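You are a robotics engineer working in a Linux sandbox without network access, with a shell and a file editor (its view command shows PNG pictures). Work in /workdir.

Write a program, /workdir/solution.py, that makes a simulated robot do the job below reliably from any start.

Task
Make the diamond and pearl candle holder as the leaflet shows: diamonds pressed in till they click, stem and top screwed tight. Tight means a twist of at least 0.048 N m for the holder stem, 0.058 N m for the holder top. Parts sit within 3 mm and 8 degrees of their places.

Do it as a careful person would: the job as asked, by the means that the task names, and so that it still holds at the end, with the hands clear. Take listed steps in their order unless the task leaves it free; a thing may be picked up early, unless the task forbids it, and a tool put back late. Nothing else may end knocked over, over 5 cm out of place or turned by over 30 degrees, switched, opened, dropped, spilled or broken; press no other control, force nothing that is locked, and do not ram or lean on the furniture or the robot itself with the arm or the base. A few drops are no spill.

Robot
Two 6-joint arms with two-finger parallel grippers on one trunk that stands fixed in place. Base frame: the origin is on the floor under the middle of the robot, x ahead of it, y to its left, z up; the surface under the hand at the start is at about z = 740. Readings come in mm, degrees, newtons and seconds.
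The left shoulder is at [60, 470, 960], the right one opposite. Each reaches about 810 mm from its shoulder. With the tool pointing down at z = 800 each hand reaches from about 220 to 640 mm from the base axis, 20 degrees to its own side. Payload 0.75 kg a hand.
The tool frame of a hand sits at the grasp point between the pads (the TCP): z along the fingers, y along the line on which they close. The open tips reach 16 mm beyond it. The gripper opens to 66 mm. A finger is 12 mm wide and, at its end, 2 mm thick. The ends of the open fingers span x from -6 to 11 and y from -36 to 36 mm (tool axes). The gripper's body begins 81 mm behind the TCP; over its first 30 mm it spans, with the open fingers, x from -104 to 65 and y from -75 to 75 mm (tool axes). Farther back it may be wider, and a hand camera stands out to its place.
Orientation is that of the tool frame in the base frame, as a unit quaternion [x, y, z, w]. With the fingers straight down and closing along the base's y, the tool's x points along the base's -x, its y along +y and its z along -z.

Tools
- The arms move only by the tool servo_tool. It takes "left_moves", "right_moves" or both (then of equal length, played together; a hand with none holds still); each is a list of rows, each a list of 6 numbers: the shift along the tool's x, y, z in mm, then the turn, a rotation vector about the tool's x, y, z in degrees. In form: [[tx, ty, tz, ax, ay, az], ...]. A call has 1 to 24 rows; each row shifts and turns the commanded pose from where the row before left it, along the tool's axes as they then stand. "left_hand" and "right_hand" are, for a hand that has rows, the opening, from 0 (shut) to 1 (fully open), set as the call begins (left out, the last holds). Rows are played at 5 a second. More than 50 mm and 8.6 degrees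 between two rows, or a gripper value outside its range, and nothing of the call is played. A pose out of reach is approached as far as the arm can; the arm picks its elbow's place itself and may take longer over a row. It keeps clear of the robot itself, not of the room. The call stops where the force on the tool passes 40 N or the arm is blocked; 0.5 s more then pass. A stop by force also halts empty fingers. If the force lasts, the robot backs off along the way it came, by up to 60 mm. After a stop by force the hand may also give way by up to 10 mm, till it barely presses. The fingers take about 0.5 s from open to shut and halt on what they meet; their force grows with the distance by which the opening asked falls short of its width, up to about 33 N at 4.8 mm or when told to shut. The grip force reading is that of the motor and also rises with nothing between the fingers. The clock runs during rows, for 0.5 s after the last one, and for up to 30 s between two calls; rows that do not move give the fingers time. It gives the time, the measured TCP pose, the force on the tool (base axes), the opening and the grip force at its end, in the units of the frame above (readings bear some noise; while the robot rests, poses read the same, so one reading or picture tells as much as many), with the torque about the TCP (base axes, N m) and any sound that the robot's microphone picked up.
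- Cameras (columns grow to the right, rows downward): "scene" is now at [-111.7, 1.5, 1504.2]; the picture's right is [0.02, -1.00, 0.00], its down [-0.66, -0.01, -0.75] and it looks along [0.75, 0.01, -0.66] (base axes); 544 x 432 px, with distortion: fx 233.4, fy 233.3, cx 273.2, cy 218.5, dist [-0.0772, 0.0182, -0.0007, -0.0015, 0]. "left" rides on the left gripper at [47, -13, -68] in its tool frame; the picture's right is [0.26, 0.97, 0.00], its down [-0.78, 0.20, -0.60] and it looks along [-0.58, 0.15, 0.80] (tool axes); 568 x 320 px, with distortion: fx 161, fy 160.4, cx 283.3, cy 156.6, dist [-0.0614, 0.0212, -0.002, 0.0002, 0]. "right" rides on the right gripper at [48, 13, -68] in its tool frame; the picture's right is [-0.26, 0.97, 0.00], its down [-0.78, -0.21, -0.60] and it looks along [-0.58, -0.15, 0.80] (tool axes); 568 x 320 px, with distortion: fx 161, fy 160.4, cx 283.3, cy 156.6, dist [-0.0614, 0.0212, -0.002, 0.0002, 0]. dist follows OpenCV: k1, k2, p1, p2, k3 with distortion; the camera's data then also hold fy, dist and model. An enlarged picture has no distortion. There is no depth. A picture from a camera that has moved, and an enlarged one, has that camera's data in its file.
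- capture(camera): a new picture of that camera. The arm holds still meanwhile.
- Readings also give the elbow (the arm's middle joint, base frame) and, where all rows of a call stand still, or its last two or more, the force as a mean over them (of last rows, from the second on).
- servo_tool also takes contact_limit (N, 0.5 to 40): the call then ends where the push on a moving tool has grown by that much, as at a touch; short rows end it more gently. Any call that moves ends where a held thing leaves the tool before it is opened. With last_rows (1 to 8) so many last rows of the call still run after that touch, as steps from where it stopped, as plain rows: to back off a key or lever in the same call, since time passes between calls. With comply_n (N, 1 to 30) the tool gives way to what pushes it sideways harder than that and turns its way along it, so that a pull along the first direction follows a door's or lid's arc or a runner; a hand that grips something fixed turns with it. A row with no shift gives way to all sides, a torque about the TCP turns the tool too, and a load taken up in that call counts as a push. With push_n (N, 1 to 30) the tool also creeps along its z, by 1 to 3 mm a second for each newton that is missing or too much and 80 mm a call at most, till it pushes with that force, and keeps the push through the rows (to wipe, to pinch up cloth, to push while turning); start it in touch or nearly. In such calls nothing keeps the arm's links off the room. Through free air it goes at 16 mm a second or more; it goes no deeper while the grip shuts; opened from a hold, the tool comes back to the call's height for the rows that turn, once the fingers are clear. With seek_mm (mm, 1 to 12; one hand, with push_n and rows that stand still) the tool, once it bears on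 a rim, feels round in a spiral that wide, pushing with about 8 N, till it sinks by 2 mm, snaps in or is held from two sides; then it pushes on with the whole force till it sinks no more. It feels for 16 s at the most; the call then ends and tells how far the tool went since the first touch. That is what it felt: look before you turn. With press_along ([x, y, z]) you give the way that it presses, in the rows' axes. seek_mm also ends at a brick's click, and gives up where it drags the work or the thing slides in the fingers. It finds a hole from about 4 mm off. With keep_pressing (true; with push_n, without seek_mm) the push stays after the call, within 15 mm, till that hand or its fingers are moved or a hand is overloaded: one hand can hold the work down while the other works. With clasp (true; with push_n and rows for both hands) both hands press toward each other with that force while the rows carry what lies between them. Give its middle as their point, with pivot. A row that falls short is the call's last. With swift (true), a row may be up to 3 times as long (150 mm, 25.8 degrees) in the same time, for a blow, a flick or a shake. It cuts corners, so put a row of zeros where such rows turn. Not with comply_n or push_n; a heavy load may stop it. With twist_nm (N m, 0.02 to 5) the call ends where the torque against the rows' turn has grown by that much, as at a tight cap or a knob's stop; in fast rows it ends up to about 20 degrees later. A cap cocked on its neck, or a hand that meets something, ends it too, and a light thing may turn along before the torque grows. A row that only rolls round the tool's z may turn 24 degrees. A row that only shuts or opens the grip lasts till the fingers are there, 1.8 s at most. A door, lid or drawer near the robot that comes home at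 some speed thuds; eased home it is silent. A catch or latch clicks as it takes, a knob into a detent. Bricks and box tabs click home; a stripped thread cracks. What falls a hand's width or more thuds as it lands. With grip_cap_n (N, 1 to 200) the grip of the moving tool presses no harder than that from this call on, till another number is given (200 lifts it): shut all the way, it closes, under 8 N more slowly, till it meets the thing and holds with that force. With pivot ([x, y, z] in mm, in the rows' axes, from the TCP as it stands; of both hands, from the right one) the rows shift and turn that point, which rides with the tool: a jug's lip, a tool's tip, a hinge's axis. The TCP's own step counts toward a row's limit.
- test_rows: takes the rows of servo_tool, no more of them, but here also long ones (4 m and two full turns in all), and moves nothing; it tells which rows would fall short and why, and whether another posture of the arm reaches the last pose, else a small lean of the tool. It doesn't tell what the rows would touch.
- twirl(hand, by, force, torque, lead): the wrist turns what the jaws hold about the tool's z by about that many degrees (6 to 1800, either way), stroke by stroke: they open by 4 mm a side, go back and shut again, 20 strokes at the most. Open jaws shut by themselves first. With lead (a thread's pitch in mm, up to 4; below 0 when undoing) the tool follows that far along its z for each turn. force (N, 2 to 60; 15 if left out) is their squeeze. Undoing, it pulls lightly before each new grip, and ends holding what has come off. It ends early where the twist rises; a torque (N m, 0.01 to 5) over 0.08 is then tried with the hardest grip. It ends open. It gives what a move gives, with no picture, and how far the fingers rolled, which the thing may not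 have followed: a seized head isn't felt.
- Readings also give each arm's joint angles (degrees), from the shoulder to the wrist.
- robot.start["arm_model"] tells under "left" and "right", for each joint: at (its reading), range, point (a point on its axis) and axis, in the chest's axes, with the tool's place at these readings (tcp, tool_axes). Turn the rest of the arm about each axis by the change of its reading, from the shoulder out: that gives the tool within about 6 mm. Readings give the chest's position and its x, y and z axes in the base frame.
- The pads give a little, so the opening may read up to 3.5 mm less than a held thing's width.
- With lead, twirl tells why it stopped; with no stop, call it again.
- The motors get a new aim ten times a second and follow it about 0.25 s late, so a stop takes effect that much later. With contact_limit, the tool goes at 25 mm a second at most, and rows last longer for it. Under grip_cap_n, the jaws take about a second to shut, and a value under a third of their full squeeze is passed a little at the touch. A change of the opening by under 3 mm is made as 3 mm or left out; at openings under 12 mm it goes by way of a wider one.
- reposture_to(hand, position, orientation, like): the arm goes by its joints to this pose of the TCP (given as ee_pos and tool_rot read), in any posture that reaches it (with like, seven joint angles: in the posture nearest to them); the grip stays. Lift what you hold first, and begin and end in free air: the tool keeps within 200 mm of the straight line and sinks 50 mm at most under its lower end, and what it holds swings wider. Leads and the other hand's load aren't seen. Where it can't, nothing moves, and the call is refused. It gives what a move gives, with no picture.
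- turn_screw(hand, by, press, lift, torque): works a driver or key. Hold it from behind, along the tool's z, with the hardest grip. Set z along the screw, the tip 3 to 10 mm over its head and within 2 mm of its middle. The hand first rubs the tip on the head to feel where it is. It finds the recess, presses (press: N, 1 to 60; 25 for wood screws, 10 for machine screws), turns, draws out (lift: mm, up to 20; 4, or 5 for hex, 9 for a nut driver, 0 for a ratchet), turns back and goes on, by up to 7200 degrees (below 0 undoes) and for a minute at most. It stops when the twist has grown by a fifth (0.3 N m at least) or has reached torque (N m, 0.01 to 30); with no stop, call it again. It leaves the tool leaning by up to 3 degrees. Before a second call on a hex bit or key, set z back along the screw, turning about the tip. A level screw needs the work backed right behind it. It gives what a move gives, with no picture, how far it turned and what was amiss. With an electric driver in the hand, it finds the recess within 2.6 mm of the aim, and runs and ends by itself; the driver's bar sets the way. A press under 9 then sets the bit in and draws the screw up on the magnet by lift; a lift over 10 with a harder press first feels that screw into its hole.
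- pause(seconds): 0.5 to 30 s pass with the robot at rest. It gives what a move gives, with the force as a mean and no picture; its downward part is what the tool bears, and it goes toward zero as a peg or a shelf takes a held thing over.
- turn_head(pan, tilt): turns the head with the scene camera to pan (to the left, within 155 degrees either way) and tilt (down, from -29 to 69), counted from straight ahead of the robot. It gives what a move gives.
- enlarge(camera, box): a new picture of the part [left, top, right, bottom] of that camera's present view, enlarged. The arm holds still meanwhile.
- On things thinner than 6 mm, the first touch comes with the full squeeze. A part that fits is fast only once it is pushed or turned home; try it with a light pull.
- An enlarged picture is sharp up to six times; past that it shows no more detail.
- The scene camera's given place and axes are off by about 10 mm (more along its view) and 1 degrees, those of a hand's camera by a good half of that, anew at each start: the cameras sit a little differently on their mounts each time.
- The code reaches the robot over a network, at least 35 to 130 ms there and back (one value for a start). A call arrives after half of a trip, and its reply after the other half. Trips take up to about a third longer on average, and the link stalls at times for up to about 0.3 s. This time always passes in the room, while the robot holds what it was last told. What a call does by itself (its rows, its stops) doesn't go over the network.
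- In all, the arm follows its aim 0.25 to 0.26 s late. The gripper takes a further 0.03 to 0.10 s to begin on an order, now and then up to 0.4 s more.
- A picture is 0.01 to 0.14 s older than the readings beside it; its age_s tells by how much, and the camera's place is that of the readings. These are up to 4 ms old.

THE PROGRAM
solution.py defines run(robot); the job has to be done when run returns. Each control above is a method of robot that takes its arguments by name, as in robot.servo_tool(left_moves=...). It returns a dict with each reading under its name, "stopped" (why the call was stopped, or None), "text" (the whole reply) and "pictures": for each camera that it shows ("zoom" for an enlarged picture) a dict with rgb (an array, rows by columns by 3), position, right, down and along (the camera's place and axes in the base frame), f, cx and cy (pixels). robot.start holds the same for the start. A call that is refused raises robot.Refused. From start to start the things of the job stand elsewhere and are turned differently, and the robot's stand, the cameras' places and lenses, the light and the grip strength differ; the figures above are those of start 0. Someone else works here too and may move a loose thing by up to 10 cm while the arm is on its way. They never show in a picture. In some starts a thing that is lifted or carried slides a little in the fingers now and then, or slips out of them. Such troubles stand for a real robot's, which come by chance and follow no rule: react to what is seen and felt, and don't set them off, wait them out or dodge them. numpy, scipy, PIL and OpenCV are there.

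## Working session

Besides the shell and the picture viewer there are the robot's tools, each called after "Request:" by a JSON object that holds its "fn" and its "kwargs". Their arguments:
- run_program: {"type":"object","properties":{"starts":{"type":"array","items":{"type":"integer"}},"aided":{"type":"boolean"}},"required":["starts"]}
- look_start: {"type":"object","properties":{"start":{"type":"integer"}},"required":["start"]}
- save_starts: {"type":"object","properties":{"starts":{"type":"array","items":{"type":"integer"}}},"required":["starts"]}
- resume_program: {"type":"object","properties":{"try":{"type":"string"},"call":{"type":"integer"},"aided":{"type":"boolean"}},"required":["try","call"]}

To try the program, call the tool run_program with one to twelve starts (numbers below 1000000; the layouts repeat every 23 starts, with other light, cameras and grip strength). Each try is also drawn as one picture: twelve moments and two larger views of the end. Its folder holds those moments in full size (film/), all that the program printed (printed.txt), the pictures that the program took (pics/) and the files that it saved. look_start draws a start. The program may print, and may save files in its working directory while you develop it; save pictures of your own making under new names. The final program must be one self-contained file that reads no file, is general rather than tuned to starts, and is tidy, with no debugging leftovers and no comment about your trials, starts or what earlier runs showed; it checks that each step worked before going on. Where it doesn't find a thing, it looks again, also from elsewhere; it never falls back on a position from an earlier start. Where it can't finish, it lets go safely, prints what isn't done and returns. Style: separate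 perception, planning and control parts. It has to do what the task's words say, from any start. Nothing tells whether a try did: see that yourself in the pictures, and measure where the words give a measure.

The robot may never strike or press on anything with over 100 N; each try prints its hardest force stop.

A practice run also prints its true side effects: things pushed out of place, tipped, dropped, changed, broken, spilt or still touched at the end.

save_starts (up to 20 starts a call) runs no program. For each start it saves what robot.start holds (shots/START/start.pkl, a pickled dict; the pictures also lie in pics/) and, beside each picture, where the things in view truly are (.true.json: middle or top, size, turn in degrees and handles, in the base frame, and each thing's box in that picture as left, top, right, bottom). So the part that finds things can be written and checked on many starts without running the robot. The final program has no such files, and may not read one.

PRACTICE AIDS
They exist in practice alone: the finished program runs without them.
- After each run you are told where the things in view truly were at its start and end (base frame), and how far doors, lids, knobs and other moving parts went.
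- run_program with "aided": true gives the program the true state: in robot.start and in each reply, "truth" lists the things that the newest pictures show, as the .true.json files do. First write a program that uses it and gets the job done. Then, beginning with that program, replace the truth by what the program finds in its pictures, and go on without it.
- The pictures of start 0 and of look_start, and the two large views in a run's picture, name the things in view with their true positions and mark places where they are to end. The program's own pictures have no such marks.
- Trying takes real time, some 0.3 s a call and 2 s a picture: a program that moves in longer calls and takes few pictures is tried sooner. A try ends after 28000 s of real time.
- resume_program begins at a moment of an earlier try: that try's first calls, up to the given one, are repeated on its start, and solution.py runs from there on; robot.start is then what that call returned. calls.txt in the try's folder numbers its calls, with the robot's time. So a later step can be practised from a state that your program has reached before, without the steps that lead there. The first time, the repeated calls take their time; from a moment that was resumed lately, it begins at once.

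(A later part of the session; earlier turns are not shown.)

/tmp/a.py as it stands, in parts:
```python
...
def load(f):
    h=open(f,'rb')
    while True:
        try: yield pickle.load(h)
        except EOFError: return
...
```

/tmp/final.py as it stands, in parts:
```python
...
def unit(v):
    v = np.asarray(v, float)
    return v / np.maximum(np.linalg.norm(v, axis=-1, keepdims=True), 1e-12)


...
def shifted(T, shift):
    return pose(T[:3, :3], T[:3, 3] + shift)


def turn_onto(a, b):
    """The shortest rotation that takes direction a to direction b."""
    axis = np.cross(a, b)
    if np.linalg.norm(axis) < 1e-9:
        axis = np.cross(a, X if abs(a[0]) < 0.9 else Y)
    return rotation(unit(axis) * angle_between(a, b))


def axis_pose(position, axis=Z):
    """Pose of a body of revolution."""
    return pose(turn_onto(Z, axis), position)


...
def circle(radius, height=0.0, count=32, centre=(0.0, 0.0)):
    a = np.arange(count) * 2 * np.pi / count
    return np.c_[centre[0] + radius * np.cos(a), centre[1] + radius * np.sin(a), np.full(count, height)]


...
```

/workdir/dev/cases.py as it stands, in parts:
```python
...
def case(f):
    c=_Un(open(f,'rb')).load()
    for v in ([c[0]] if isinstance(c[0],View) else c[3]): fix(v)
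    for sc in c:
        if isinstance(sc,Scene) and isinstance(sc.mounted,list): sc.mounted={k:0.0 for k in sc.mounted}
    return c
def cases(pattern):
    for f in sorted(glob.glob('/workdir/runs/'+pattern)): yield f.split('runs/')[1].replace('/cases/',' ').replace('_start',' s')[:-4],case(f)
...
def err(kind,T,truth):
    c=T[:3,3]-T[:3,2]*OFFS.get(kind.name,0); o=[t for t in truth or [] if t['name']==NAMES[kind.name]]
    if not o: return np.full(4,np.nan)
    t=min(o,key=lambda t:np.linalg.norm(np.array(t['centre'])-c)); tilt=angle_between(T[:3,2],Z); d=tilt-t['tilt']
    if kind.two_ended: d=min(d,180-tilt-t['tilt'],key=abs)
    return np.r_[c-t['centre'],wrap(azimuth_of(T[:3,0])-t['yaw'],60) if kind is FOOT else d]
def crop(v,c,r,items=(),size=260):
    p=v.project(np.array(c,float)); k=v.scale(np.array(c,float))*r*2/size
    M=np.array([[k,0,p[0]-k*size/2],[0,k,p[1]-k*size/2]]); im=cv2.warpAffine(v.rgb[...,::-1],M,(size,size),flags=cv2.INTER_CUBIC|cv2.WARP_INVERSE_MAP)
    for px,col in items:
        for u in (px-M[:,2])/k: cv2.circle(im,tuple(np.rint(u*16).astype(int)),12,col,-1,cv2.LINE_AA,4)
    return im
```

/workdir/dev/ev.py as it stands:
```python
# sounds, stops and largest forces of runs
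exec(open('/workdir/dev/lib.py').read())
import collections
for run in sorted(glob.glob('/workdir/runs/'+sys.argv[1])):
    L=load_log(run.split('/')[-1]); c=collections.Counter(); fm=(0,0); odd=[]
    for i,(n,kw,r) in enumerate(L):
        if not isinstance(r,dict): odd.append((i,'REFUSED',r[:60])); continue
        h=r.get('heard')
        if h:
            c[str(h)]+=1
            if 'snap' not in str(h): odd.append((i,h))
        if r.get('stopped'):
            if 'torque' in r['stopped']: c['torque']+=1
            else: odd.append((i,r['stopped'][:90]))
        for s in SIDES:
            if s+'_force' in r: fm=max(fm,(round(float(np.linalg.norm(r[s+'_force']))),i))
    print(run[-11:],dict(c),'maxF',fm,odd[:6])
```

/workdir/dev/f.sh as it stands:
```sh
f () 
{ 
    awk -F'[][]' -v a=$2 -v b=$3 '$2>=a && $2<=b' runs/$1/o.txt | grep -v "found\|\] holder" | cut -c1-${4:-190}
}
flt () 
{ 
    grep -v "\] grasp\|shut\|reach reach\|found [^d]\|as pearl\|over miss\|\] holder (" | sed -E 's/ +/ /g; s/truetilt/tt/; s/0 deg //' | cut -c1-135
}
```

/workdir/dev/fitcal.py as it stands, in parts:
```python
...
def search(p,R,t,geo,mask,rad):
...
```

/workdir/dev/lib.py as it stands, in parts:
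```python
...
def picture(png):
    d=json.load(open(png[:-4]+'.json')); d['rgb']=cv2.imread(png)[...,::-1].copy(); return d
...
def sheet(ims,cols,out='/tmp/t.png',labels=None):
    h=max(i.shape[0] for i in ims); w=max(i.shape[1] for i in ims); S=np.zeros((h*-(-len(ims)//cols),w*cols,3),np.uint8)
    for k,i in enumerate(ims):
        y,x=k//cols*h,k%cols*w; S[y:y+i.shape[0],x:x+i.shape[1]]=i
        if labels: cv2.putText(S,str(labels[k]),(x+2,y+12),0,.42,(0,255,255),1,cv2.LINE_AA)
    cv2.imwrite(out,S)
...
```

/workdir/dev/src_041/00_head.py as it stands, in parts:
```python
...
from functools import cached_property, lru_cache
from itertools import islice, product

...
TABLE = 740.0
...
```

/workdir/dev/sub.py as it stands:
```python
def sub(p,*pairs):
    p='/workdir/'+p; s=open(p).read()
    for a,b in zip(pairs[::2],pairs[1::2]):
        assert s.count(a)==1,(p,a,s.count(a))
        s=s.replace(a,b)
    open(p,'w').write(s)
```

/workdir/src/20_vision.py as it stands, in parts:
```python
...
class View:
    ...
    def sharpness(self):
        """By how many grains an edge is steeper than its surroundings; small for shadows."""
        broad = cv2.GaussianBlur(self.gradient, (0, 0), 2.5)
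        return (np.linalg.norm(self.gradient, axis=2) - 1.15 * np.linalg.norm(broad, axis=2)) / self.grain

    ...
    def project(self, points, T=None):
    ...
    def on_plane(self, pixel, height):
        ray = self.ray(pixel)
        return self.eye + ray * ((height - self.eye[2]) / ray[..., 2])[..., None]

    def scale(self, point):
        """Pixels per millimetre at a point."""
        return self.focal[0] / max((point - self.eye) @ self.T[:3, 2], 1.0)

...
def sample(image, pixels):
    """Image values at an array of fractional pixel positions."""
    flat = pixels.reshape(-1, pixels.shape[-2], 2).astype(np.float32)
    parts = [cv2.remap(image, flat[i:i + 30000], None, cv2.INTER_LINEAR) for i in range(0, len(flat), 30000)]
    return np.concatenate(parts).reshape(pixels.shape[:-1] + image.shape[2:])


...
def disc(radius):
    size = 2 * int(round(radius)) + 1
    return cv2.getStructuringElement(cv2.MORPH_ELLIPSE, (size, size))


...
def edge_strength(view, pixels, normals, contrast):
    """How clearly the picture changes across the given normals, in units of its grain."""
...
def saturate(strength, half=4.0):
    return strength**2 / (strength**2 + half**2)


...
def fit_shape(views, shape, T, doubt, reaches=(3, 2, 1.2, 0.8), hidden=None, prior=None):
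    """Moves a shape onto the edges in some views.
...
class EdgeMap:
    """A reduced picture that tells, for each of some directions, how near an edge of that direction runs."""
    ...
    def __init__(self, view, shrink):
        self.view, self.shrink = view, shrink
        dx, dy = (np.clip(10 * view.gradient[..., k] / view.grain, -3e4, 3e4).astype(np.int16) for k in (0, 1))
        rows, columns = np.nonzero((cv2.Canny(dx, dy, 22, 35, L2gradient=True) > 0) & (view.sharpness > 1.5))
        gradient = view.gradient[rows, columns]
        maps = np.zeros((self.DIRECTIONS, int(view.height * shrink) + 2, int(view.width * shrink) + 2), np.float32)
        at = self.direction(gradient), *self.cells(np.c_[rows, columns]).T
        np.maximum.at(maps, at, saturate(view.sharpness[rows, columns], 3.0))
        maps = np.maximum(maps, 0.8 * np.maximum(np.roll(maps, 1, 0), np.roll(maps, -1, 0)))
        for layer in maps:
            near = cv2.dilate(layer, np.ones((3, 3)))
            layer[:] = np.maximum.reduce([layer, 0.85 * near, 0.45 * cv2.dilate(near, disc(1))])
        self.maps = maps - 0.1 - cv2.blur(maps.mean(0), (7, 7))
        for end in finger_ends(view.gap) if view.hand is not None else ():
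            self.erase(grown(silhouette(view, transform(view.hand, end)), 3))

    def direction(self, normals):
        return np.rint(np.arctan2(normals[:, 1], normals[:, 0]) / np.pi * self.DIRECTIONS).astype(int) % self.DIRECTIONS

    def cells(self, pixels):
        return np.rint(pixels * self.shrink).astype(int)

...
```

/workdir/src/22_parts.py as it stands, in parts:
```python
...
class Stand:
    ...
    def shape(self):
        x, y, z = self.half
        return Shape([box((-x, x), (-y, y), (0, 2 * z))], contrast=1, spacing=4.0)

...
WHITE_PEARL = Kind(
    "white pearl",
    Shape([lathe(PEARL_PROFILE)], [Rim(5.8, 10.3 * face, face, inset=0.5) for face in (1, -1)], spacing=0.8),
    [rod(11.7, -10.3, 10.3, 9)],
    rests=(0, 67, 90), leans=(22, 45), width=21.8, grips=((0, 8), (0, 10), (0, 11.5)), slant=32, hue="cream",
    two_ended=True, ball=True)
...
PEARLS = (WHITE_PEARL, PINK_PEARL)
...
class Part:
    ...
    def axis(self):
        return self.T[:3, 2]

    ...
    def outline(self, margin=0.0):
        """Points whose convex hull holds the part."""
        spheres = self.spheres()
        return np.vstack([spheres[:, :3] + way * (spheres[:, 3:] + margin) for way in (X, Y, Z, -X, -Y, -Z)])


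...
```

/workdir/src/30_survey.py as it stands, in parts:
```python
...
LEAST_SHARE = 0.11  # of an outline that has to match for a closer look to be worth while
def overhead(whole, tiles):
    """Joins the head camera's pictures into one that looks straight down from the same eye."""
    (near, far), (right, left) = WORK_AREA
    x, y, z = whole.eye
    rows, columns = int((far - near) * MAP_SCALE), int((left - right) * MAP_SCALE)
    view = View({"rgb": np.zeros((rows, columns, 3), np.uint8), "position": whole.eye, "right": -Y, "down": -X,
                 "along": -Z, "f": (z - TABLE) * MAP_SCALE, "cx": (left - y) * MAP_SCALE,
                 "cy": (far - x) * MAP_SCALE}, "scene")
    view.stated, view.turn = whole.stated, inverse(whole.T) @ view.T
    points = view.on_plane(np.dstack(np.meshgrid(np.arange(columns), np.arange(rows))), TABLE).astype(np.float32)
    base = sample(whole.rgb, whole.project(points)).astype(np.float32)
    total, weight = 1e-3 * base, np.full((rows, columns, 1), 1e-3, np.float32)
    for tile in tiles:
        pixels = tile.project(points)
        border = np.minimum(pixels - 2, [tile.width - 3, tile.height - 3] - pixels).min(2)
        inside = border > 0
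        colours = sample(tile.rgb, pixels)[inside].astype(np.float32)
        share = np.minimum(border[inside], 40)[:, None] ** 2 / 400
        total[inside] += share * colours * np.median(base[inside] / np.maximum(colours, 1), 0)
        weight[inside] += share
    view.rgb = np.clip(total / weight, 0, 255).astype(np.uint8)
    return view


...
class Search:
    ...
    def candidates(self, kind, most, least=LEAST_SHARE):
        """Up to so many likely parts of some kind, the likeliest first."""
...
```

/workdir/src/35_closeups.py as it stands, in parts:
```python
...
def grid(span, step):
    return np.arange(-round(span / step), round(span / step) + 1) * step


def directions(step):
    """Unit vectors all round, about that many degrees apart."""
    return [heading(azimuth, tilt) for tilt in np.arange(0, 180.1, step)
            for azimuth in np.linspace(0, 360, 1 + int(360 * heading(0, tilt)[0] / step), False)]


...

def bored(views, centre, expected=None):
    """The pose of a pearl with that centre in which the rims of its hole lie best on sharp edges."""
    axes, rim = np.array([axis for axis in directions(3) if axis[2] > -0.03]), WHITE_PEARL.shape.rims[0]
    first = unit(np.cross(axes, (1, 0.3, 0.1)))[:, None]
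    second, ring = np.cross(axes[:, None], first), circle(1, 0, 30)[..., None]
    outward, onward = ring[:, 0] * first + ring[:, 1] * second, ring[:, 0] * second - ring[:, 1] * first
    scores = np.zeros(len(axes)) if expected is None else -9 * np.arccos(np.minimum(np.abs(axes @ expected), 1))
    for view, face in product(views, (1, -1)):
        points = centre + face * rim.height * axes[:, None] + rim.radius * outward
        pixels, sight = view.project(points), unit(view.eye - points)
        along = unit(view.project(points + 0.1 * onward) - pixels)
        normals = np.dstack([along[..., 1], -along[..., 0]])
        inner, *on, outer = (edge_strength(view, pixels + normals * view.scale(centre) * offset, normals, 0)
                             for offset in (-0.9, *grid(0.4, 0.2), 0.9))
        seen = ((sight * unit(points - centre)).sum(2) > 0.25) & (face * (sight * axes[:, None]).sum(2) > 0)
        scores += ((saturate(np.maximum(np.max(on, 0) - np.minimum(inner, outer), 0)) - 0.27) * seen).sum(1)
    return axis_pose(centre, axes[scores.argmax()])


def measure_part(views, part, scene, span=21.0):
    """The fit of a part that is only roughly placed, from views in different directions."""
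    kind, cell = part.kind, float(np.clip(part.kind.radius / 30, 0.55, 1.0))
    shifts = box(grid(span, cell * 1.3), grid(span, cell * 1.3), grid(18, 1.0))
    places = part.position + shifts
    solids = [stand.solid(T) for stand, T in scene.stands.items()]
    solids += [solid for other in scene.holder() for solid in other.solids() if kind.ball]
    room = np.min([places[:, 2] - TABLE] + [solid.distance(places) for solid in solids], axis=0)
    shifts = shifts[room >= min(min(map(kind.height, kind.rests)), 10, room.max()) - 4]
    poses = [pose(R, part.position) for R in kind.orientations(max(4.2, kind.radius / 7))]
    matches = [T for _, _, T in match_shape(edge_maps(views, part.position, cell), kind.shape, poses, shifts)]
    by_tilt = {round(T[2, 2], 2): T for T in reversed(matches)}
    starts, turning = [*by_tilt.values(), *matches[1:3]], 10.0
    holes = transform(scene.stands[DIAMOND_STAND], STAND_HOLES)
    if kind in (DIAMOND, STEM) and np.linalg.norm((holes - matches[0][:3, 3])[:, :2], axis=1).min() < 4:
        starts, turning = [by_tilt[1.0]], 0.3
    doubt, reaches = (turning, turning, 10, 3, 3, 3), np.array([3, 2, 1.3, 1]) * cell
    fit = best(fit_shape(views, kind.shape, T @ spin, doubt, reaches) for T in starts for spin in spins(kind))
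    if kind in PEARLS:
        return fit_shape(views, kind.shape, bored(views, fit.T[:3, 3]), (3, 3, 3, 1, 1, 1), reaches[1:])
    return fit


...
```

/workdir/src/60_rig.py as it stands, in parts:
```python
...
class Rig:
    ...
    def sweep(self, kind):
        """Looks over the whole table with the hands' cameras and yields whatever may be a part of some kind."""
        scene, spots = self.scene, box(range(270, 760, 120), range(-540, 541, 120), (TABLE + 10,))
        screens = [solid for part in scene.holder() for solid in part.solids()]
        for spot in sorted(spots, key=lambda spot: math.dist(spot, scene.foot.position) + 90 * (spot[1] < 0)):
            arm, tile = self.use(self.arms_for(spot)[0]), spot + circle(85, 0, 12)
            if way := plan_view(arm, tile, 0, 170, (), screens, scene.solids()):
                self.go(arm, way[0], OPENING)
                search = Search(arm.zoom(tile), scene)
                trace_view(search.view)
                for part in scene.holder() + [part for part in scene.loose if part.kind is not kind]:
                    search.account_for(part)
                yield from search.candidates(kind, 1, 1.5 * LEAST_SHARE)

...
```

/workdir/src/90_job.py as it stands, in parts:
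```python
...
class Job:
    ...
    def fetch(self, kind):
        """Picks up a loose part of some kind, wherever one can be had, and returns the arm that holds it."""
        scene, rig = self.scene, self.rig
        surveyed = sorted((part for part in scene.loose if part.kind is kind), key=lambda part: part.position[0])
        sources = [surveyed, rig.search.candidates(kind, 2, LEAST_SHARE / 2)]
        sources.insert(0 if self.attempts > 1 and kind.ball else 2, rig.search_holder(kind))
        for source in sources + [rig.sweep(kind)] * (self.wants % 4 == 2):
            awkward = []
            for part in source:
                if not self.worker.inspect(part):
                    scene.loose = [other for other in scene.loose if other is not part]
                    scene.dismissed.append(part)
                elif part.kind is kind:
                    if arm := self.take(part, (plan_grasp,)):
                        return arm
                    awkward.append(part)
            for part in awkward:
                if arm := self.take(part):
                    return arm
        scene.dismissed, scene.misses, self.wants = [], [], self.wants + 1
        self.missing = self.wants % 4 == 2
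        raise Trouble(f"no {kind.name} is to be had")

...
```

```bash
cd /workdir && python3 dev/ev.py '042*' | cut -c1-200; grep -H "TROUBLE\|END\|STAND MOVED" runs/042*/o.txt | cut -c6-150
```

```text
042_start32 {'snap': 6, 'torque': 3} maxF (28, 233) []
042_start33 {'snap': 6, 'torque': 3} maxF (25, 412) []
042_start34 {'snap': 6} maxF (28, 123) []
042_start35 {'snap': 6, 'torque': 3} maxF (30, 257) []
042_start36 {'snap': 6, 'torque': 3} maxF (30, 176) []
042_start37 {'snap': 6, 'torque': 4} maxF (30, 466) []
042_start38 {'snap': 6, 'torque': 4} maxF (30, 408) []
042_start39 {'snap': 6, 'torque': 3} maxF (26, 271) []
042_start40 {'snap': 6, 'torque': 3} maxF (28, 409) []
042_start41 {'snap': 6, 'torque': 4} maxF (27, 239) []
042_start42 {'snap': 6, 'torque': 4} maxF (26, 390) []
042_start50 {'snap': 6, 'torque': 5} maxF (29, 210) []
042_start32/o.txt:[86] TROUBLE the holder is no longer where it was 
042_start32/o.txt:[825] END t 1522 cpu 302 wall 2250 left 0 unheard 0
042_start33/o.txt:[822] END t 1550 cpu 287 wall 2290 left 0 unheard 0
042_start35/o.txt:[822] END t 1515 cpu 287 wall 2250 left 0 unheard 0
042_start36/o.txt:[823] END t 1508 cpu 278 wall 2173 left 0 unheard 0
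042_start37/o.txt:[340] TROUBLE no diamond is to be had 
042_start37/o.txt:[355] TROUBLE no diamond is to be had 
042_start37/o.txt:[886] END t 1663 cpu 345 wall 2373 left 0 unheard 0
042_start38/o.txt:[347] TROUBLE the diamond is no longer where it was 
042_start38/o.txt:[818] END t 1574 cpu 307 wall 2319 left 0 unheard 0
042_start39/o.txt:[816] END t 1543 cpu 267 wall 2184 left 0 unheard 0
042_start40/o.txt:[878] END t 1642 cpu 337 wall 2468 left 0 unheard 0
042_start41/o.txt:[517] TROUBLE the white pearl does not go into its place 
042_start41/o.txt:[849] END t 1618 cpu 280 wall 2313 left 0 unheard 0
042_start42/o.txt:[805] END t 1522 cpu 312 wall 2321 left 0 unheard 0
042_start50/o.txt:[767] TROUBLE reaching for the holder top: something is in the way 
042_start50/o.txt:[891] END t 1684 cpu 359 wall 2443 left 0 unheard 0
```

```bash
cd /workdir && . dev/f.sh; f 042_start37 305 420 | grep -v "over miss\|as pearl" | sed -E 's/ +/ /g; s/truetilt/tt/' | cut -c1-150 | head -30; echo; f 042_start41 495 560 | flt | head -14; echo; f 042_start50 740 800 | sed -E 's/ +/ /g; s/truetilt/tt/' | cut -c1-175 | head -20
```

```text
[305] shut 20.4
[309] held sup 0.70 n 154 at [287.6 -53. 791.7] tilt 19 moved [ 1. 0.2 -0.9] 3 deg err [-2.3 3.2 1.3] tt 20
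[311] holder sup 0.40 n 591 at [333.3 -5. 741.5] tilt 1 moved [-2.3 0.9 1.5] 1 deg err [-2.7 3.1 1.5] tt 0 yawerr 1
[313] holder aside [-20. 0. 30.] sup 0.50 n 533 at [333.7 -5.1 740.9] tilt 0 moved [-1.9 0.8 0.9] 0 deg err [-2.3 2.9 0.9] tt 0 yawerr 1
[320] in miss [ 0.7 -0.3 -1.3] F [-7.3, 11.5, 11.4] gap 19.9 
[321] funnel miss [-0.4 0.7 -7.4] F [-4.5, 4.9, 11.8] gap 19.9 
[321] down miss [-0.3 0.5 -0.6] F [-4.5, 4.9, 11.8] gap 19.9 
[324] === STEP 6 diamond t 602 cpu 116 wall 860
[340] onholder diamond sup 0.31 n 381 at [334.1 22.2 762.5] tilt 89 moved [0. 0. 0.] 0 deg err [-26.8 6.8 -0.6] tt 0
[340] TROUBLE no diamond is to be had 
[355] onholder diamond sup 0.27 n 335 at [325.8 22.7 763.5] tilt 24 moved [0. 0. 0.] 0 deg err [18. 20.9 -2.8] tt 0
[355] TROUBLE no diamond is to be had 
[370] onholder diamond sup 0.28 n 379 at [325.8 -22.2 778.8] tilt 3 moved [0. 0. 0.] 0 deg err [12.9 5.7 12.2] tt 0

[496] confirm sup 0.55 n 172 at [ 517.7 -322.8 751.9] tilt 29 moved [ 0. -0.2 0.9] 2 deg err [-3.3 1.2 0.9] tt 90
[502] held sup 0.71 n 112 at [405.8 32.8 786.1] tilt 7 moved [-0.6 0.1 -0. ] 7 deg err [-3.2 0.8 -0.9] tt 95
[504] holder sup 0.66 n 779 at [346.4 -3. 738.6] tilt 0 moved [-0.8 0.4 -1.4] err [-3.6 1. -1.4] tt 0 yawerr -0
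[507] in miss [1.4 2.6 1.3] F [0.3, -0.6, 11.7] gap 21.6 
[510] in miss [1.8 1.8 1.2] F [0.0, -0.3, 10.6] gap 21.6 
[515] in miss [1.3 2. 1.4] F [0.7, 1.0, 13.8] gap 21.6 
[517] TROUBLE the white pearl does not go into its place 
[531] held sup 0.75 n 96 at [321.6 69.8 789.8] tilt 12 moved [-2.2 0.3 -1.3] 12 deg err [-3.4 0.8 -1.2] tt 80
[534] reach putting the white pearl down [-0.81 -1.43 0.38] None
[541] inspect white pearl sup 0.61 n 284 at [ 358.3 -204.1 750.5] tilt 89 moved [-0.9 -2.7 -1.7] 103 deg err [-2.7 0.9 -0.5] tt 90
[543] confirm sup 0.84 n 108 at [ 358.3 -203.9 751. ] tilt 89 moved [0. 0.1 0.5] 3 deg err [-2.7 1.1 -0. ] tt 90
[549] held sup 0.60 n 90 at [ 352.9 -203.7 786.6] tilt 82 moved [-0.1 0. -0.1] 7 deg err [-3.1 1.3 -0.4] tt 90
[554] reach putting the white pearl down [-0.76 0.62 -0.55] None

[740] reach reaching for the holder top [ 0.23 -0.32 -1.58] None
[741] shut 44.2
[745] stroke 310 0.47 [346.2 -4. 872.9] F [1.0, 1.7, 10.1] Mz 0.01 gap 44.2 foot [349.0, -3.0, 749.0] yaw -47 t0 stem [349.0, -3.0, 794.0] yaw -100 t0 top [349.0, -3.0, 855.0]
[751] holder sup 0.64 n 1017 at [345.9 -4.5 739. ] tilt 0 moved [-0.3 -0.3 -0.2] 0 deg err [-3.1 -1.4 -1. ] tt 0 yawerr 0
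[752] reach reaching for the holder top [ 0.18 0.6 -0.98] None
[753] shut 44.2
[756] stroke 106 0.11 [346.9 -5.4 872.5] F [-5.8, -11.4, -4.0] Mz -0.05 gap 44.2 stopped in row 15 (right hand): the torque grew by the amoun foot [350.0, -3.0, 749.0] yaw -46
[761] holder sup 0.65 n 1014 at [346.7 -4.9 739.5] tilt 0 moved [-0.4 0.6 0.5] 0 deg err [-3.3 -1.9 -0.5] tt 0 yawerr 0
[764] reach reaching for the holder top [-0.24 -0.44 -5.56] None
[767] TROUBLE reaching for the holder top: something is in the way 
[782] holder sup 0.54 n 1551 at [346.5 -4.6 738.9] tilt 0 moved [ 0.1 0.9 -1.1] 0 deg err [-3.5 -1.6 -1.1] tt 0 yawerr 0
[783] sits sup 0.62 n 704 at [346.2 -4.9 853.4] tilt 1 moved [-0.4 -0.1 0.4] 1 deg err [-3.8 -1.9 -0.6] tt 0
[786] holder sup 0.67 n 997 at [346.5 -5. 739.5] tilt 0 moved [-0. -0.4 0.5] 0 deg err [-3.5 -2. -0.5] tt 0 yawerr 1
[788] reach reaching for the holder top [ 0.03 -0.65 -2.26] None
[789] shut 44.8
[792] stroke 2 0.10 [345.9 -5.2 872. ] F [-6.5, -10.4, -3.6] Mz -0.05 gap 44.8 stopped in row 2 (right hand): the torque grew by the amount foot [350.0, -4.0, 749.0] yaw -45 t
[797] holder sup 0.64 n 1012 at [346.3 -5.2 739.3] tilt 0 moved [ 0.5 -0. -0.1] 0 deg err [-3.7 -1.2 -0.7] tt 0 yawerr -0
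[799] reach reaching for the holder top [ 0.96 0. -0.92] None
[800] shut 44.8
```

```bash
cd /workdir && awk -F'[][]' '$2>=324 && $2<=420' runs/042_start37/o.txt | grep "diamond" | sed -E 's/ +/ /g; s/truetilt/tt/' | cut -c1-140 | head -24; ls runs/042_start37/fits | awk -F_ '$1>=324 && $1<=400' | tr '\n' ' '; . dev/f.sh; echo; f 042_start41 470 497 | flt
```

```text
[324] === STEP 6 diamond t 602 cpu 116 wall 860
[335] found diamond 0.05 [636.17 300.7 750.81]
[335] found diamond 0.05 [636.17 300.7 750.81]
[340] onholder diamond sup 0.31 n 381 at [334.1 22.2 762.5] tilt 89 moved [0. 0. 0.] 0 deg err [-26.8 6.8 -0.6] tt 0
[340] TROUBLE no diamond is to be had 
[351] found diamond 0.05 [ 499.15 -120.23 762.89]
[355] onholder diamond sup 0.27 n 335 at [325.8 22.7 763.5] tilt 24 moved [0. 0. 0.] 0 deg err [18. 20.9 -2.8] tt 0
[355] found diamond 0.05 [ 499.15 -120.23 762.89]
[355] TROUBLE no diamond is to be had 
[366] found diamond 0.05 [ 499.18 -120.15 762.89]
[370] onholder diamond sup 0.28 n 379 at [325.8 -22.2 778.8] tilt 3 moved [0. 0. 0.] 0 deg err [12.9 5.7 12.2] tt 0
[370] found diamond 0.05 [ 499.18 -120.15 762.89]
[374] found diamond 0.03 [494.38 138.97 750.8 ]
[376] found diamond 0.02 [376.54 26.47 750.57]
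[379] found diamond 0.03 [ 289.75 -142.34 750.94]
[381] found diamond 0.07 [387.4 -34.98 750.53]
[384] found diamond 0.04 [394.35 140.01 751. ]
[386] found diamond 0.06 [520.63 183.97 750.89]
[388] found diamond 0.03 [325.84 335.15 750.81]
[390] found diamond 0.05 [631.55 278.16 750.99]
[393] found diamond 0.03 [ 495.79 -126.87 762.97]
[395] found diamond 0.01 [ 410.17 -142.14 750.99]
[397] found diamond 0.03 [348.29 -81.56 750.64]
[400] found diamond 0.1 [581.73 -91. 762.96]
0335_map.jpg 0340_onholder.jpg 0351_map.jpg 0355_onholder.jpg 0366_map.jpg 0370_onholder.jpg 0374_map.jpg 0376_map.jpg 0379_map.jpg 0381_map.jpg 0384_map.jpg 0386_map.jpg 0388_map.jpg 0390_map.jpg 0393_map.jpg 0395_map.jpg 0397_map.jpg 0400_map.jpg 
[472] stroke 6 -0.05 [352.1 -2.4 777.3] F [-4.4, 5.9, 6.9] Mz 0.19 gap 16.5 foot [350.0, -4.0, 749.0] yaw -112 t0 stem [350.0, -4.0, 79
[478] holder sup 0.65 n 885 at [347.2 -4. 740.6] tilt 0 moved [-1.1 -0.5 -0.3] err [-2.8 -0. 0.6] tt 0 yawerr -0
[479] sits sup 0.80 n 280 at [347.7 -4. 795. ] tilt 0 moved [0.4 0.1 0.2] err [-2.3 -0. 1. ] tt 0
[479] === STEP 8 white pearl t 915 cpu 140 wall 1249
[494] inspect white pearl sup 0.62 n 333 at [ 517.7 -322.6 751. ] tilt 29 moved [ 0.5 -0.9 -0.5] 108 deg err [-3.3 1.4 -0. ] tt 90
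[496] confirm sup 0.55 n 172 at [ 517.7 -322.8 751.9] tilt 29 moved [ 0. -0.2 0.9] 2 deg err [-3.3 1.2 0.9] tt 90
```

```bash
cd /workdir && awk -F'[][]' '$2>=400 && $2<=440' runs/042_start37/o.txt | grep "diamond" | sed -E 's/ +/ /g; s/truetilt/tt/' | cut -c1-140 | head -12; cat > /tmp/v.py <<'EOF'
exec(open('/workdir/dev/cases.py').read())
ims=[]
for n in ('0335','0351'):
    v,scene,truth=case('/workdir/runs/042_start37/cases/%s_map.pkl'%n)
    d=[t for t in truth or [] if t['name']=='large diamond' and t['centre'][0]>420]; print([(t['centre'],t['tilt']) for t in d])
    ims.append(crop(v,(633,296,750),70,size=330))
c=case('/workdir/runs/042_start41/cases/0494_inspect.pkl')
for v in c[3]: ims.append(crop(v,c[1].T[:3,3],22,size=330))
sheet(ims,4,'/tmp/a.png')
EOF
python3 /tmp/v.py
```

```text
[400] found diamond 0.1 [581.73 -91. 762.96]
[402] found diamond 0.06 [463.3 227.92 766. ]
[404] found diamond 0.06 [260.13 469.42 751.01]
[407] found diamond 0.04 [ 604.66 -246.49 751.05]
[410] found diamond 0.11 [634.23 299.98 750.65]
[412] found diamond 0.06 [626.62 373.19 750.64]
[415] found diamond 0.06 [ 339.75 -427.92 750.6 ]
[417] found diamond 0.03 [ 656.92 -182.32 751.01]
[419] found diamond 0.03 [ 343.11 -197.66 750.6 ]
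[422] found diamond 0.01 [626.97 143.43 750.8 ]
[424] found diamond 0.19 [634. 299.41 750.65]
[428] inspect diamond sup 0.60 n 381 at [633.3 299.8 750.2] tilt 89 moved [-0.7 0.4 -0.5] 4 deg err [-3.3 3.2 0.1] tt 90
[([633.0, 296.0, 750.0], 90)]
[([633.0, 296.0, 750.0], 90)]
```

View /tmp/a.png

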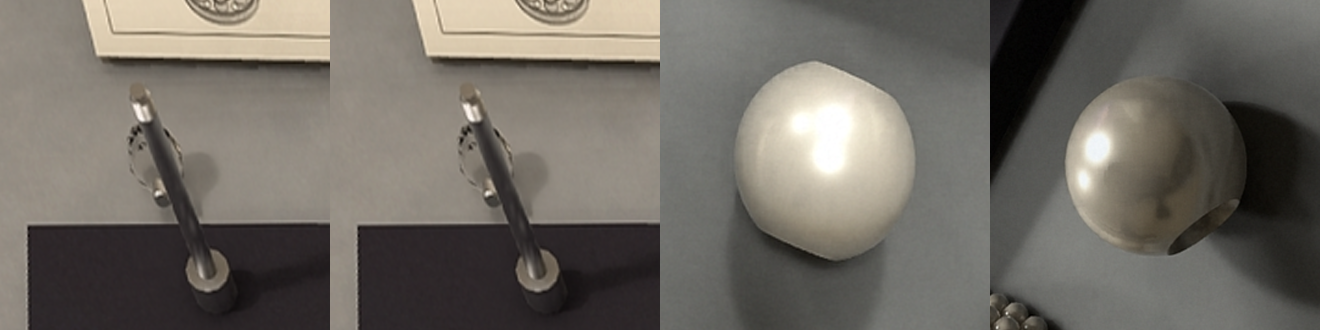

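```bash
cd /workdir && cat > dev/t56.py <<'EOF'
exec(open('/workdir/dev/cases.py').read())
def bored2(views, centre, expected=None, w=1.0):
    axes, rim = np.array([axis for axis in directions(3) if axis[2] > -0.03]), WHITE_PEARL.shape.rims[0]
    first = unit(np.cross(axes, (1, 0.3, 0.1)))[:, None]
    second, ring = np.cross(axes[:, None], first), circle(1, 0, 30)[..., None]
    outward, onward = ring[:, 0] * first + ring[:, 1] * second, ring[:, 0] * second - ring[:, 1] * first
    scores = np.zeros(len(axes)) if expected is None else -9 * np.arccos(np.minimum(np.abs(axes @ expected), 1))
    def evidence(view, points, tangents):
        pixels = view.project(points)
        along = unit(view.project(points + 0.1 * tangents) - pixels)
        normals = np.dstack([along[..., 1], -along[..., 0]])
        inner, *on, outer = (edge_strength(view, pixels + normals * view.scale(centre) * offset, normals, 0)
                             for offset in (-0.9, *grid(0.4, 0.2), 0.9))
        return saturate(np.maximum(np.max(on, 0) - np.minimum(inner, outer), 0)) - 0.27
    extra=np.zeros(len(axes))
    for view in views:
        ahead = unit(view.eye - centre)
        limb = circle(11.95, 1.2, 62) @ turn_onto(Z, ahead).T
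        extra -= (np.abs(axes @ limb.T) > rim.height) @ evidence(view, centre + limb[None], unit(np.cross(ahead, limb)))[0]
        for face in (1, -1):
            points = centre + face * rim.height * axes[:, None] + rim.radius * outward
            sight = unit(view.eye - points)
            facing, front = (sight * unit(points - centre)).sum(2), face * (sight * axes[:, None]).sum(2) > 0
            e=evidence(view, points, onward)
            scores += (e * (front & (facing > 0.25))).sum(1)
            extra += (e * (front == (facing < 0))).sum(1)
    return axes,scores,extra
out=[]
for what in ('inspect','held'):
  for name,c in cases('0[34]*/cases/*_%s.pkl'%what):
    if 'pearl' not in c[2].kind.name or 'band' in c[2].kind.name or c[1].support<0.45: continue
    T=c[1].T if what=='inspect' else c[3][0].hand@c[1].T
    e=err(c[2].kind,T,c[5])
    if not np.linalg.norm(e[:3])<14: continue
    exp=None if what=='inspect' else (c[3][0].hand@c[2].T)[:3,2]
    axes,s,x=bored2(c[3],T[:3,3],exp)
    out.append((what,name,[err(c[2].kind,axis_pose(T[:3,3],axes[(s+w*x).argmax()]),c[5])[3] for w in (0,0.5,1,1.5)]))
for what in ('inspect','held'):
    E=np.abs([o[2] for o in out if o[0]==what]); print(what,len(E),'median',np.median(E,0),'>8',(E>8).sum(0),'>20',(E>20).sum(0))
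for o in out:
    if np.abs(o[2]).max()>10: print(o[0],o[1],np.round(o[2]))
EOF
time python3 dev/t56.py
```

```text
inspect 199 median [0. 0. 0. 0.] >8 [0 0 0 1] >20 [0 0 0 1]
held 183 median [1. 1. 1. 1.] >8 [8 6 4 3] >20 [7 6 4 3]
inspect 036 s11 0483_inspect [ 3.  3.  3. 90.]
held 035 s0 0743_held [62. 62. 62. 62.]
held 039 s28 0787_held [52. 52.  1.  1.]
held 039 s28 0836_held [51. 51. 51. 51.]
held 040 s28 0613_held [51. 51.  3.  3.]
held 040 s28 0664_held [47.  2.  2.  2.]
held 042 s41 0502_held [82. 82. 82. 82.]
held 042 s41 0531_held [-71. -71. -71.   1.]
real	1m15.802s
user	1m5.318s
sys	0m5.959s
```

```bash
cd /workdir && cat > /tmp/e4.py <<'EOF'
exec(open('dev/sub.py').read())
s=open('src/35_closeups.py').read()
a,b=s.index('def bored('),s.index('def measure_part(')
s=s[:a]+'''def edge_evidence(view, points, tangents):
    """For points of a curve, how much speaks for a sharp edge along it; below zero where there is none."""
    pixels, scale = view.project(points), view.scale(points[0, 0])
    along = unit(view.project(points + 0.1 * tangents) - pixels)
    normals = np.dstack([along[..., 1], -along[..., 0]])
    inner, *on, outer = (edge_strength(view, pixels + normals * scale * offset, normals, 0)
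                         for offset in (-0.9, *grid(0.4, 0.2), 0.9))
    return saturate(np.maximum(np.max(on, 0) - np.minimum(inner, outer), 0)) - 0.27


def bored(views, centre, expected=None):
    """The pose of a pearl with that centre that best explains the rims of its hole and the flats in its outline."""
    axes, rim = np.array([axis for axis in directions(3) if axis[2] > -0.03]), WHITE_PEARL.shape.rims[0]
    first = unit(np.cross(axes, (1, 0.3, 0.1)))[:, None]
    second, ring = np.cross(axes[:, None], first), circle(1, 0, 30)[..., None]
    outward, onward = ring[:, 0] * first + ring[:, 1] * second, ring[:, 0] * second - ring[:, 1] * first
    scores = np.zeros(len(axes)) if expected is None else -9 * np.arccos(np.minimum(np.abs(axes @ expected), 1))
    for view in views:
        toward = unit(view.eye - centre)
        limb = circle(11.95, 1.2, 62) @ turn_onto(Z, toward).T
        cut_off = np.abs(axes @ limb.T) > rim.height
        scores -= cut_off @ edge_evidence(view, centre + limb[None], unit(np.cross(toward, limb)))[0]
        for face in (1, -1):
            points = centre + face * rim.height * axes[:, None] + rim.radius * outward
            sight = unit(view.eye - points)
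            facing, front = (sight * unit(points - centre)).sum(2), face * (sight * axes[:, None]).sum(2) > 0
            well_inside, on_outline = front & (facing > 0.25), front == (facing < 0)
            scores += (edge_evidence(view, points, onward) * (well_inside | on_outline)).sum(1)
    return axis_pose(centre, axes[scores.argmax()])


'''+s[b:]
open('src/35_closeups.py','w').write(s)
sub('src/35_closeups.py',
'''    if kind in PEARLS:
        return fit_shape(views, kind.shape, bored(views, fit.T[:3, 3]), (3, 3, 3, 1, 1, 1), reaches[1:])
''','''    for _ in range(2 * (kind in PEARLS)):
        fit = fit_shape(views, kind.shape, bored(views, fit.T[:3, 3]), (3, 3, 3, 1, 1, 1), reaches[1:])
''')
sub('src/00_head.py','from itertools import islice, product','from itertools import islice')
sub('src/90_job.py','rig.search.candidates(kind, 2, LEAST_SHARE / 2)','rig.search.candidates(kind, 3, LEAST_SHARE / 4)')
sub('src/60_rig.py','search.candidates(kind, 1, 1.5 * LEAST_SHARE)','search.candidates(kind, 1)')
sub('src/20_vision.py',
'''        maps = np.maximum(maps, 0.8 * np.maximum(np.roll(maps, 1, 0), np.roll(maps, -1, 0)))
        for layer in maps:
            near = cv2.dilate(layer, np.ones((3, 3)))
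            layer[:] = np.maximum.reduce([layer, 0.85 * near, 0.45 * cv2.dilate(near, disc(1))])
        self.maps = maps - 0.1 - cv2.blur(maps.mean(0), (7, 7))
''','''        for layer in maps:
            near = cv2.dilate(layer, np.ones((3, 3)))
            layer[:] = np.maximum.reduce([layer, 0.85 * near, 0.45 * cv2.dilate(near, disc(1))])
        maps -= 0.1 + cv2.blur(maps.mean(0), (7, 7))
        self.maps = maps
''',
'''        at = self.direction(gradient), *self.cells(np.c_[rows, columns]).T
        np.maximum.at(maps, at, saturate(view.sharpness[rows, columns], 3.0))
''','''        cells, clarity = self.cells(np.c_[rows, columns]).T, saturate(view.sharpness[rows, columns], 3.0)
        for turn, share in ((0, 1.0), (1, 0.8), (-1, 0.8)):
            np.maximum.at(maps, ((self.direction(gradient) + turn) % self.DIRECTIONS, *cells), share * clarity)
''')
sub('src/30_survey.py',
'''    base = sample(whole.rgb, whole.project(points)).astype(np.float32)
''','''
    def projected(picture):
        return np.vstack([picture.project(band).astype(np.float32) for band in np.array_split(points, 16)])

    base = sample(whole.rgb, projected(whole)).astype(np.float32)
''','pixels = tile.project(points)','pixels = projected(tile)',
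'''    points = view.on_plane(np.dstack(np.meshgrid(np.arange(columns), np.arange(rows))), TABLE).astype(np.float32)
''','''    places = np.dstack(np.meshgrid(np.arange(columns), np.arange(rows)))
    bands = [view.on_plane(band, TABLE) for band in np.array_split(places, 16)]
''','for band in np.array_split(points, 16)])','for band in bands])')
EOF
python3 /tmp/e4.py; python3 dev/t55.py b; cat > /tmp/v.py <<'EOF'
exec(open('/workdir/dev/cases.py').read())
a,b=np.load('/tmp/ov_a.npy').astype(int),np.load('/tmp/ov_b.npy'); print(abs(a-b).max(),abs(a-b).mean())
v,scene,_=case(sorted(glob.glob('/workdir/runs/042_start34/cases/*map.pkl'))[2]); new=EdgeMap(v,1.0).maps
g={}; exec(''.join(open(f).read() for f in sorted(glob.glob('/workdir/dev/src_041/[012]*.py'))),g); print(abs(g['EdgeMap'](v,1.0).maps-new).max())
c=case('/workdir/runs/042_start41/cases/0494_inspect.pkl')
for sh in ([0,0,0],[2,1,0],[-1,2,1]):
    f=measure_part(c[3],Part(c[2].kind,shifted(c[2].T,sh)),c[4]); print(err(c[2].kind,f.T,c[5]),f.support)
EOF
python3 /tmp/v.py
```

```text
99
(435, 544, 3)
overhead         kept    2 peak  129 MB rss 179 max 251  1.4s
leaflet          kept    3 peak   27 MB rss 153 max 251  0.1s
stands           kept    7 peak   42 MB rss 146 max 251  0.3s
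search           kept   57 peak   88 MB rss 219 max 251  0.3s
holder           kept    0 peak   80 MB rss 219 max 266  2.6s
foot             kept    0 peak    5 MB rss 219 max 266  0.4s
loose            kept    2 peak   10 MB rss 221 max 266  21.5s
part             kept    5 peak   30 MB rss 234 max 266  4.6s
4 5.456012913640032e-05
5.9604645e-08
[-3.32  1.32 -0.03  1.66] 0.7918225904449375
[-3.32  1.32 -0.03  1.66] 0.7918693297182091
[-3.32  1.32 -0.03  1.66] 0.7918928921516626
```

```bash
cd /workdir && python3 dev/final.py /tmp/final.py; grep -n "#" /tmp/final.py | grep -v "# ====" | sed -E 's/^([0-9]+):.*#/\1 #/' | cut -c1-130; grep -n "print(\|open(\|truth\|sleep" /tmp/final.py
```

```text
2845 lines
18 # Geometry
22 # the tool pointing down, its camera on the robot's side
242 # The hand's own shape, in its tool frame
248 # the middle of the shut fingers' end
249 # Cross sections of a finger: z, its span in x, and its span outward from half the opening.
297 # Perception: pictures and the fitting of shapes to their edges
314 # of the picture's axes from the camera's, where it has been redrawn
438 # if given, it counts only where it runs that far inside the outline
447 # 1 where the outside is known to be the brighter side, -1 the darker
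449 # how far around its outline no other edges are expected
504 # in the body's frame
506 # outward, in the picture
508 # which points belong to the outline
573 # share of the visible contour that lies on an edge
703 # The things of the job
724 # of the diamond stand, whichever way round it is
734 # tilts of its axis in which it stays on a table
735 # other tilts in which it may be found
736 # the opening that the fingers read when they hold it
737 # where to hold it, best first: a height on its axis and a depth along the tool's z
738 # how far the hand may lean to mount it
768 # a little over the top of a diamond that has yet to be pressed in
785 # whatever its spin
859 # height at which the part's lower end first meets the holder
860 # how far above its place the part is let go
879 # in the leaflet's order
886 # where its origin lies in the tool's frame while it is run home
887 # and while it is tightened, for which the stem is held by its collar
888 # the opening that the fingers read in that second grip
889 # the opening between strokes
891 # keeps the foot from turning along
892 # the twist, in N m, at which its tightening goes over to small steps
900 # Twists at the wrist, in N m: of a part that has run home, the least that counts as tight, and the one aimed at.
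901 # The last two allow for the wrist's own friction on top of what the task asks.
912 # the foot has been found in a new place, and it is not yet known which way round
913 # for each seat that is taken, how far its part has yet to go down
916 # parts that a closer look did not bear out
917 # tool poses of grasps that have failed
967 # Perception: where the hands and cameras truly are
999 # None for the camera's own hand
1000 # its pose in the camera's frame
1001 # square root of the information
1137 # Perception: the whole table, from the head's camera
1142 # pixels per millimetre of the table
1143 # of an outline that has to match for a closer look to be worth while
1262 # it may be cut in two where it crosses the edge of a stand
1324 # Perception: exact poses, from the hands' cameras
1327 # share of an outline that has to lie on edges for a part to count as seen
1328 # with that share there is no need to look for a better fit
1486 # one picture tells little about depth, and most parts stay put
1504 # Planning: free space and routes
1508 # The robot's own base, and the room to either side of it, where walls may stand.
1511 # the least margin, in degrees, with which a posture is used
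1593 # Directions in the tool frame in which the hand's camera sees past or between the open fingers.
1645 # Planning: how to take a part, and how to put it down or in
1648 # where both hands can work on the holder from straight above
1649 # how far over the holder a part waits while the holder is measured
1650 # an opening with which the fingers' ends sit on either side of a diamond's crown
1651 # degrees that the wrist turns a screwed part at a time
1830 # from there to where the approach begins
1831 # in the tool's frame
1982 # Control: the arms and cameras
1993 # how many diamonds were heard to snap in, less those that were heard to pop out again
1994 # the sides whose commanded pose is known; any stop changes that of both
2008 # How far a joint trails its command, in degrees: with its weight (per N m) and against its travel.
2012 # degrees for each N m of a push
2013 # errors that are not worth a move
2186 # Control: getting about and looking
2384 # Control: taking, putting down and mounting
2393 # the direction in which to try next when a part bears on a rim
2427 # the latest part may not be where it was put
2541 # it sinks in so little that the rim's height has to be felt first
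2673 # The job
2676 # for each step of the leaflet
2677 # also of a fit that has nothing to go by
2686 # the seats whose parts are checked and fast; diamonds are counted by their clicks instead
2687 # diamonds that were pressed again and again without a click
2688 # in this step: how often it was begun, and a part was sought in vain
2689 # a part has gone missing that may have fallen into its seat
2698:                print("Trying again:", trouble)
2704:        print("Not done: " + ", ".join(undone) if undone else "The candle holder is made.")
2730:                print("While clearing the hands:", trouble)
```

```bash
cd /workdir; ls; ls dev | head -100; cat dev/build.sh; cat dev/final.py | head -80; wc -l src/*
```

```text
__pycache__
dev
pics
runs
shots
solution.py
src
start0
build.sh
cal.py
cam.py
cases.py
data.py
devlib.py
devrun.py
e1.py
e10.py
e11.py
e12.py
e13.py
e14.py
e15.py
e16.py
e17.py
e18.py
e19.py
e2.py
e20.py
e21.py
e22.py
e23.py
e24.py
e25.py
e3.py
e4.py
e5.py
e6.py
e7.py
e8.py
e9.py
ev.py
ex.py
f.sh
final.py
fit2.py
fit3.py
fit4.py
fit5.py
fitcal.py
jlog.py
kin.py
lib.py
mk.sh
plot.py
servo.py
src_029
src_034
src_036
src_037
src_039
src_041
sub.py
t1.py
t10.py
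t11.py
t12.py
t13.py
t14.py
t15.py
t16.py
t17.py
t18.py
t19.py
t2.py
t20.py
t21.py
t22.py
t23.py
t25.py
t26.py
t27.py
t28.py
t29.py
t3.py
t30.py
t31.py
t32.py
t33.py
t34.py
t35.py
t36.py
t37.py
t38.py
t39.py
t4.py
t40.py
t41.py
t42.py
t43.py
t44.py
t45.py
t46.py
t47.py
t48.py
t49.py
t5.py
t50.py
t51.py
#!/bin/bash
# dev build: dev/build.sh [RUN/stepNN.pkl]
cd /workdir; { cat src/*.py dev/devlib.py dev/devrun.py; echo "RESUME='$1'"; [ -n "$2" ] && cat $2; } > solution.py; python3 -m py_compile solution.py; python3 -m pyflakes solution.py 2>/dev/null | grep -v "redefinition\|imported but"
# builds the final solution.py: src without the trace calls
import ast, glob, sys
text = ''.join(open(f).read() for f in sorted(glob.glob('/workdir/src/*.py')))
drop = set()
for node in ast.walk(ast.parse(text)):
    if isinstance(node, ast.Expr) and isinstance(node.value, ast.Call) and getattr(node.value.func, 'id', '').startswith('trace'):
        drop |= set(range(node.lineno, node.end_lineno + 1))
out = ''.join(l for i, l in enumerate(text.splitlines(True), 1) if i not in drop)
assert 'trace' not in out
compile(out, 'solution.py', 'exec')
open(sys.argv[1] if len(sys.argv) > 1 else '/workdir/solution.py', 'w').write(out)
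for i, l in enumerate(out.split('\n'), 1):
    if len(l) > 120: print('LONG', i, len(l), l.strip()[:90])
tree = ast.parse(out)
import collections
uses = collections.Counter(n.id if isinstance(n, ast.Name) else n.attr for n in ast.walk(tree) if isinstance(n, (ast.Name, ast.Attribute)) and isinstance(n.ctx, ast.Load))
for n in ast.walk(tree):
    if isinstance(n, (ast.FunctionDef, ast.ClassDef)) and not uses[n.name] and not n.name.startswith('__'): print('UNUSED def', n.name)
    if isinstance(n, ast.Attribute) and isinstance(n.ctx, ast.Store) and not uses[n.attr]: print('UNUSED attr', n.attr)
    if isinstance(n, ast.alias) and not uses[n.asname or n.name]: print('UNUSED import', n.name)
    if isinstance(n, ast.FunctionDef):
        loads = {m.id for m in ast.walk(n) if isinstance(m, ast.Name) and isinstance(m.ctx, ast.Load)}
        for name in {m.id for m in ast.walk(n) if isinstance(m, ast.Name) and isinstance(m.ctx, ast.Store)} | {a.arg for a in n.args.args}:
            if name not in loads and name not in ('_', 'self'): print('UNUSED local', n.name, name)
for n in tree.body + [m for c in tree.body if isinstance(c, ast.ClassDef) for m in c.body]:
    if isinstance(n, (ast.Assign, ast.AnnAssign)):
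        for m in ast.walk(n):
            if isinstance(m, ast.Name) and isinstance(m.ctx, ast.Store) and not uses[m.id]: print('UNUSED name', m.id)
print(len(out.split('\n')), 'lines')
    16 src/00_head.py
   224 src/10_geometry.py
    55 src/15_hand.py
   406 src/20_vision.py
   264 src/22_parts.py
   170 src/25_calibration.py
   188 src/30_survey.py
   181 src/35_closeups.py
   141 src/40_routes.py
   337 src/45_grasps.py
   204 src/50_arm.py
   206 src/60_rig.py
   304 src/70_handling.py
   177 src/90_job.py
  2873 total
```

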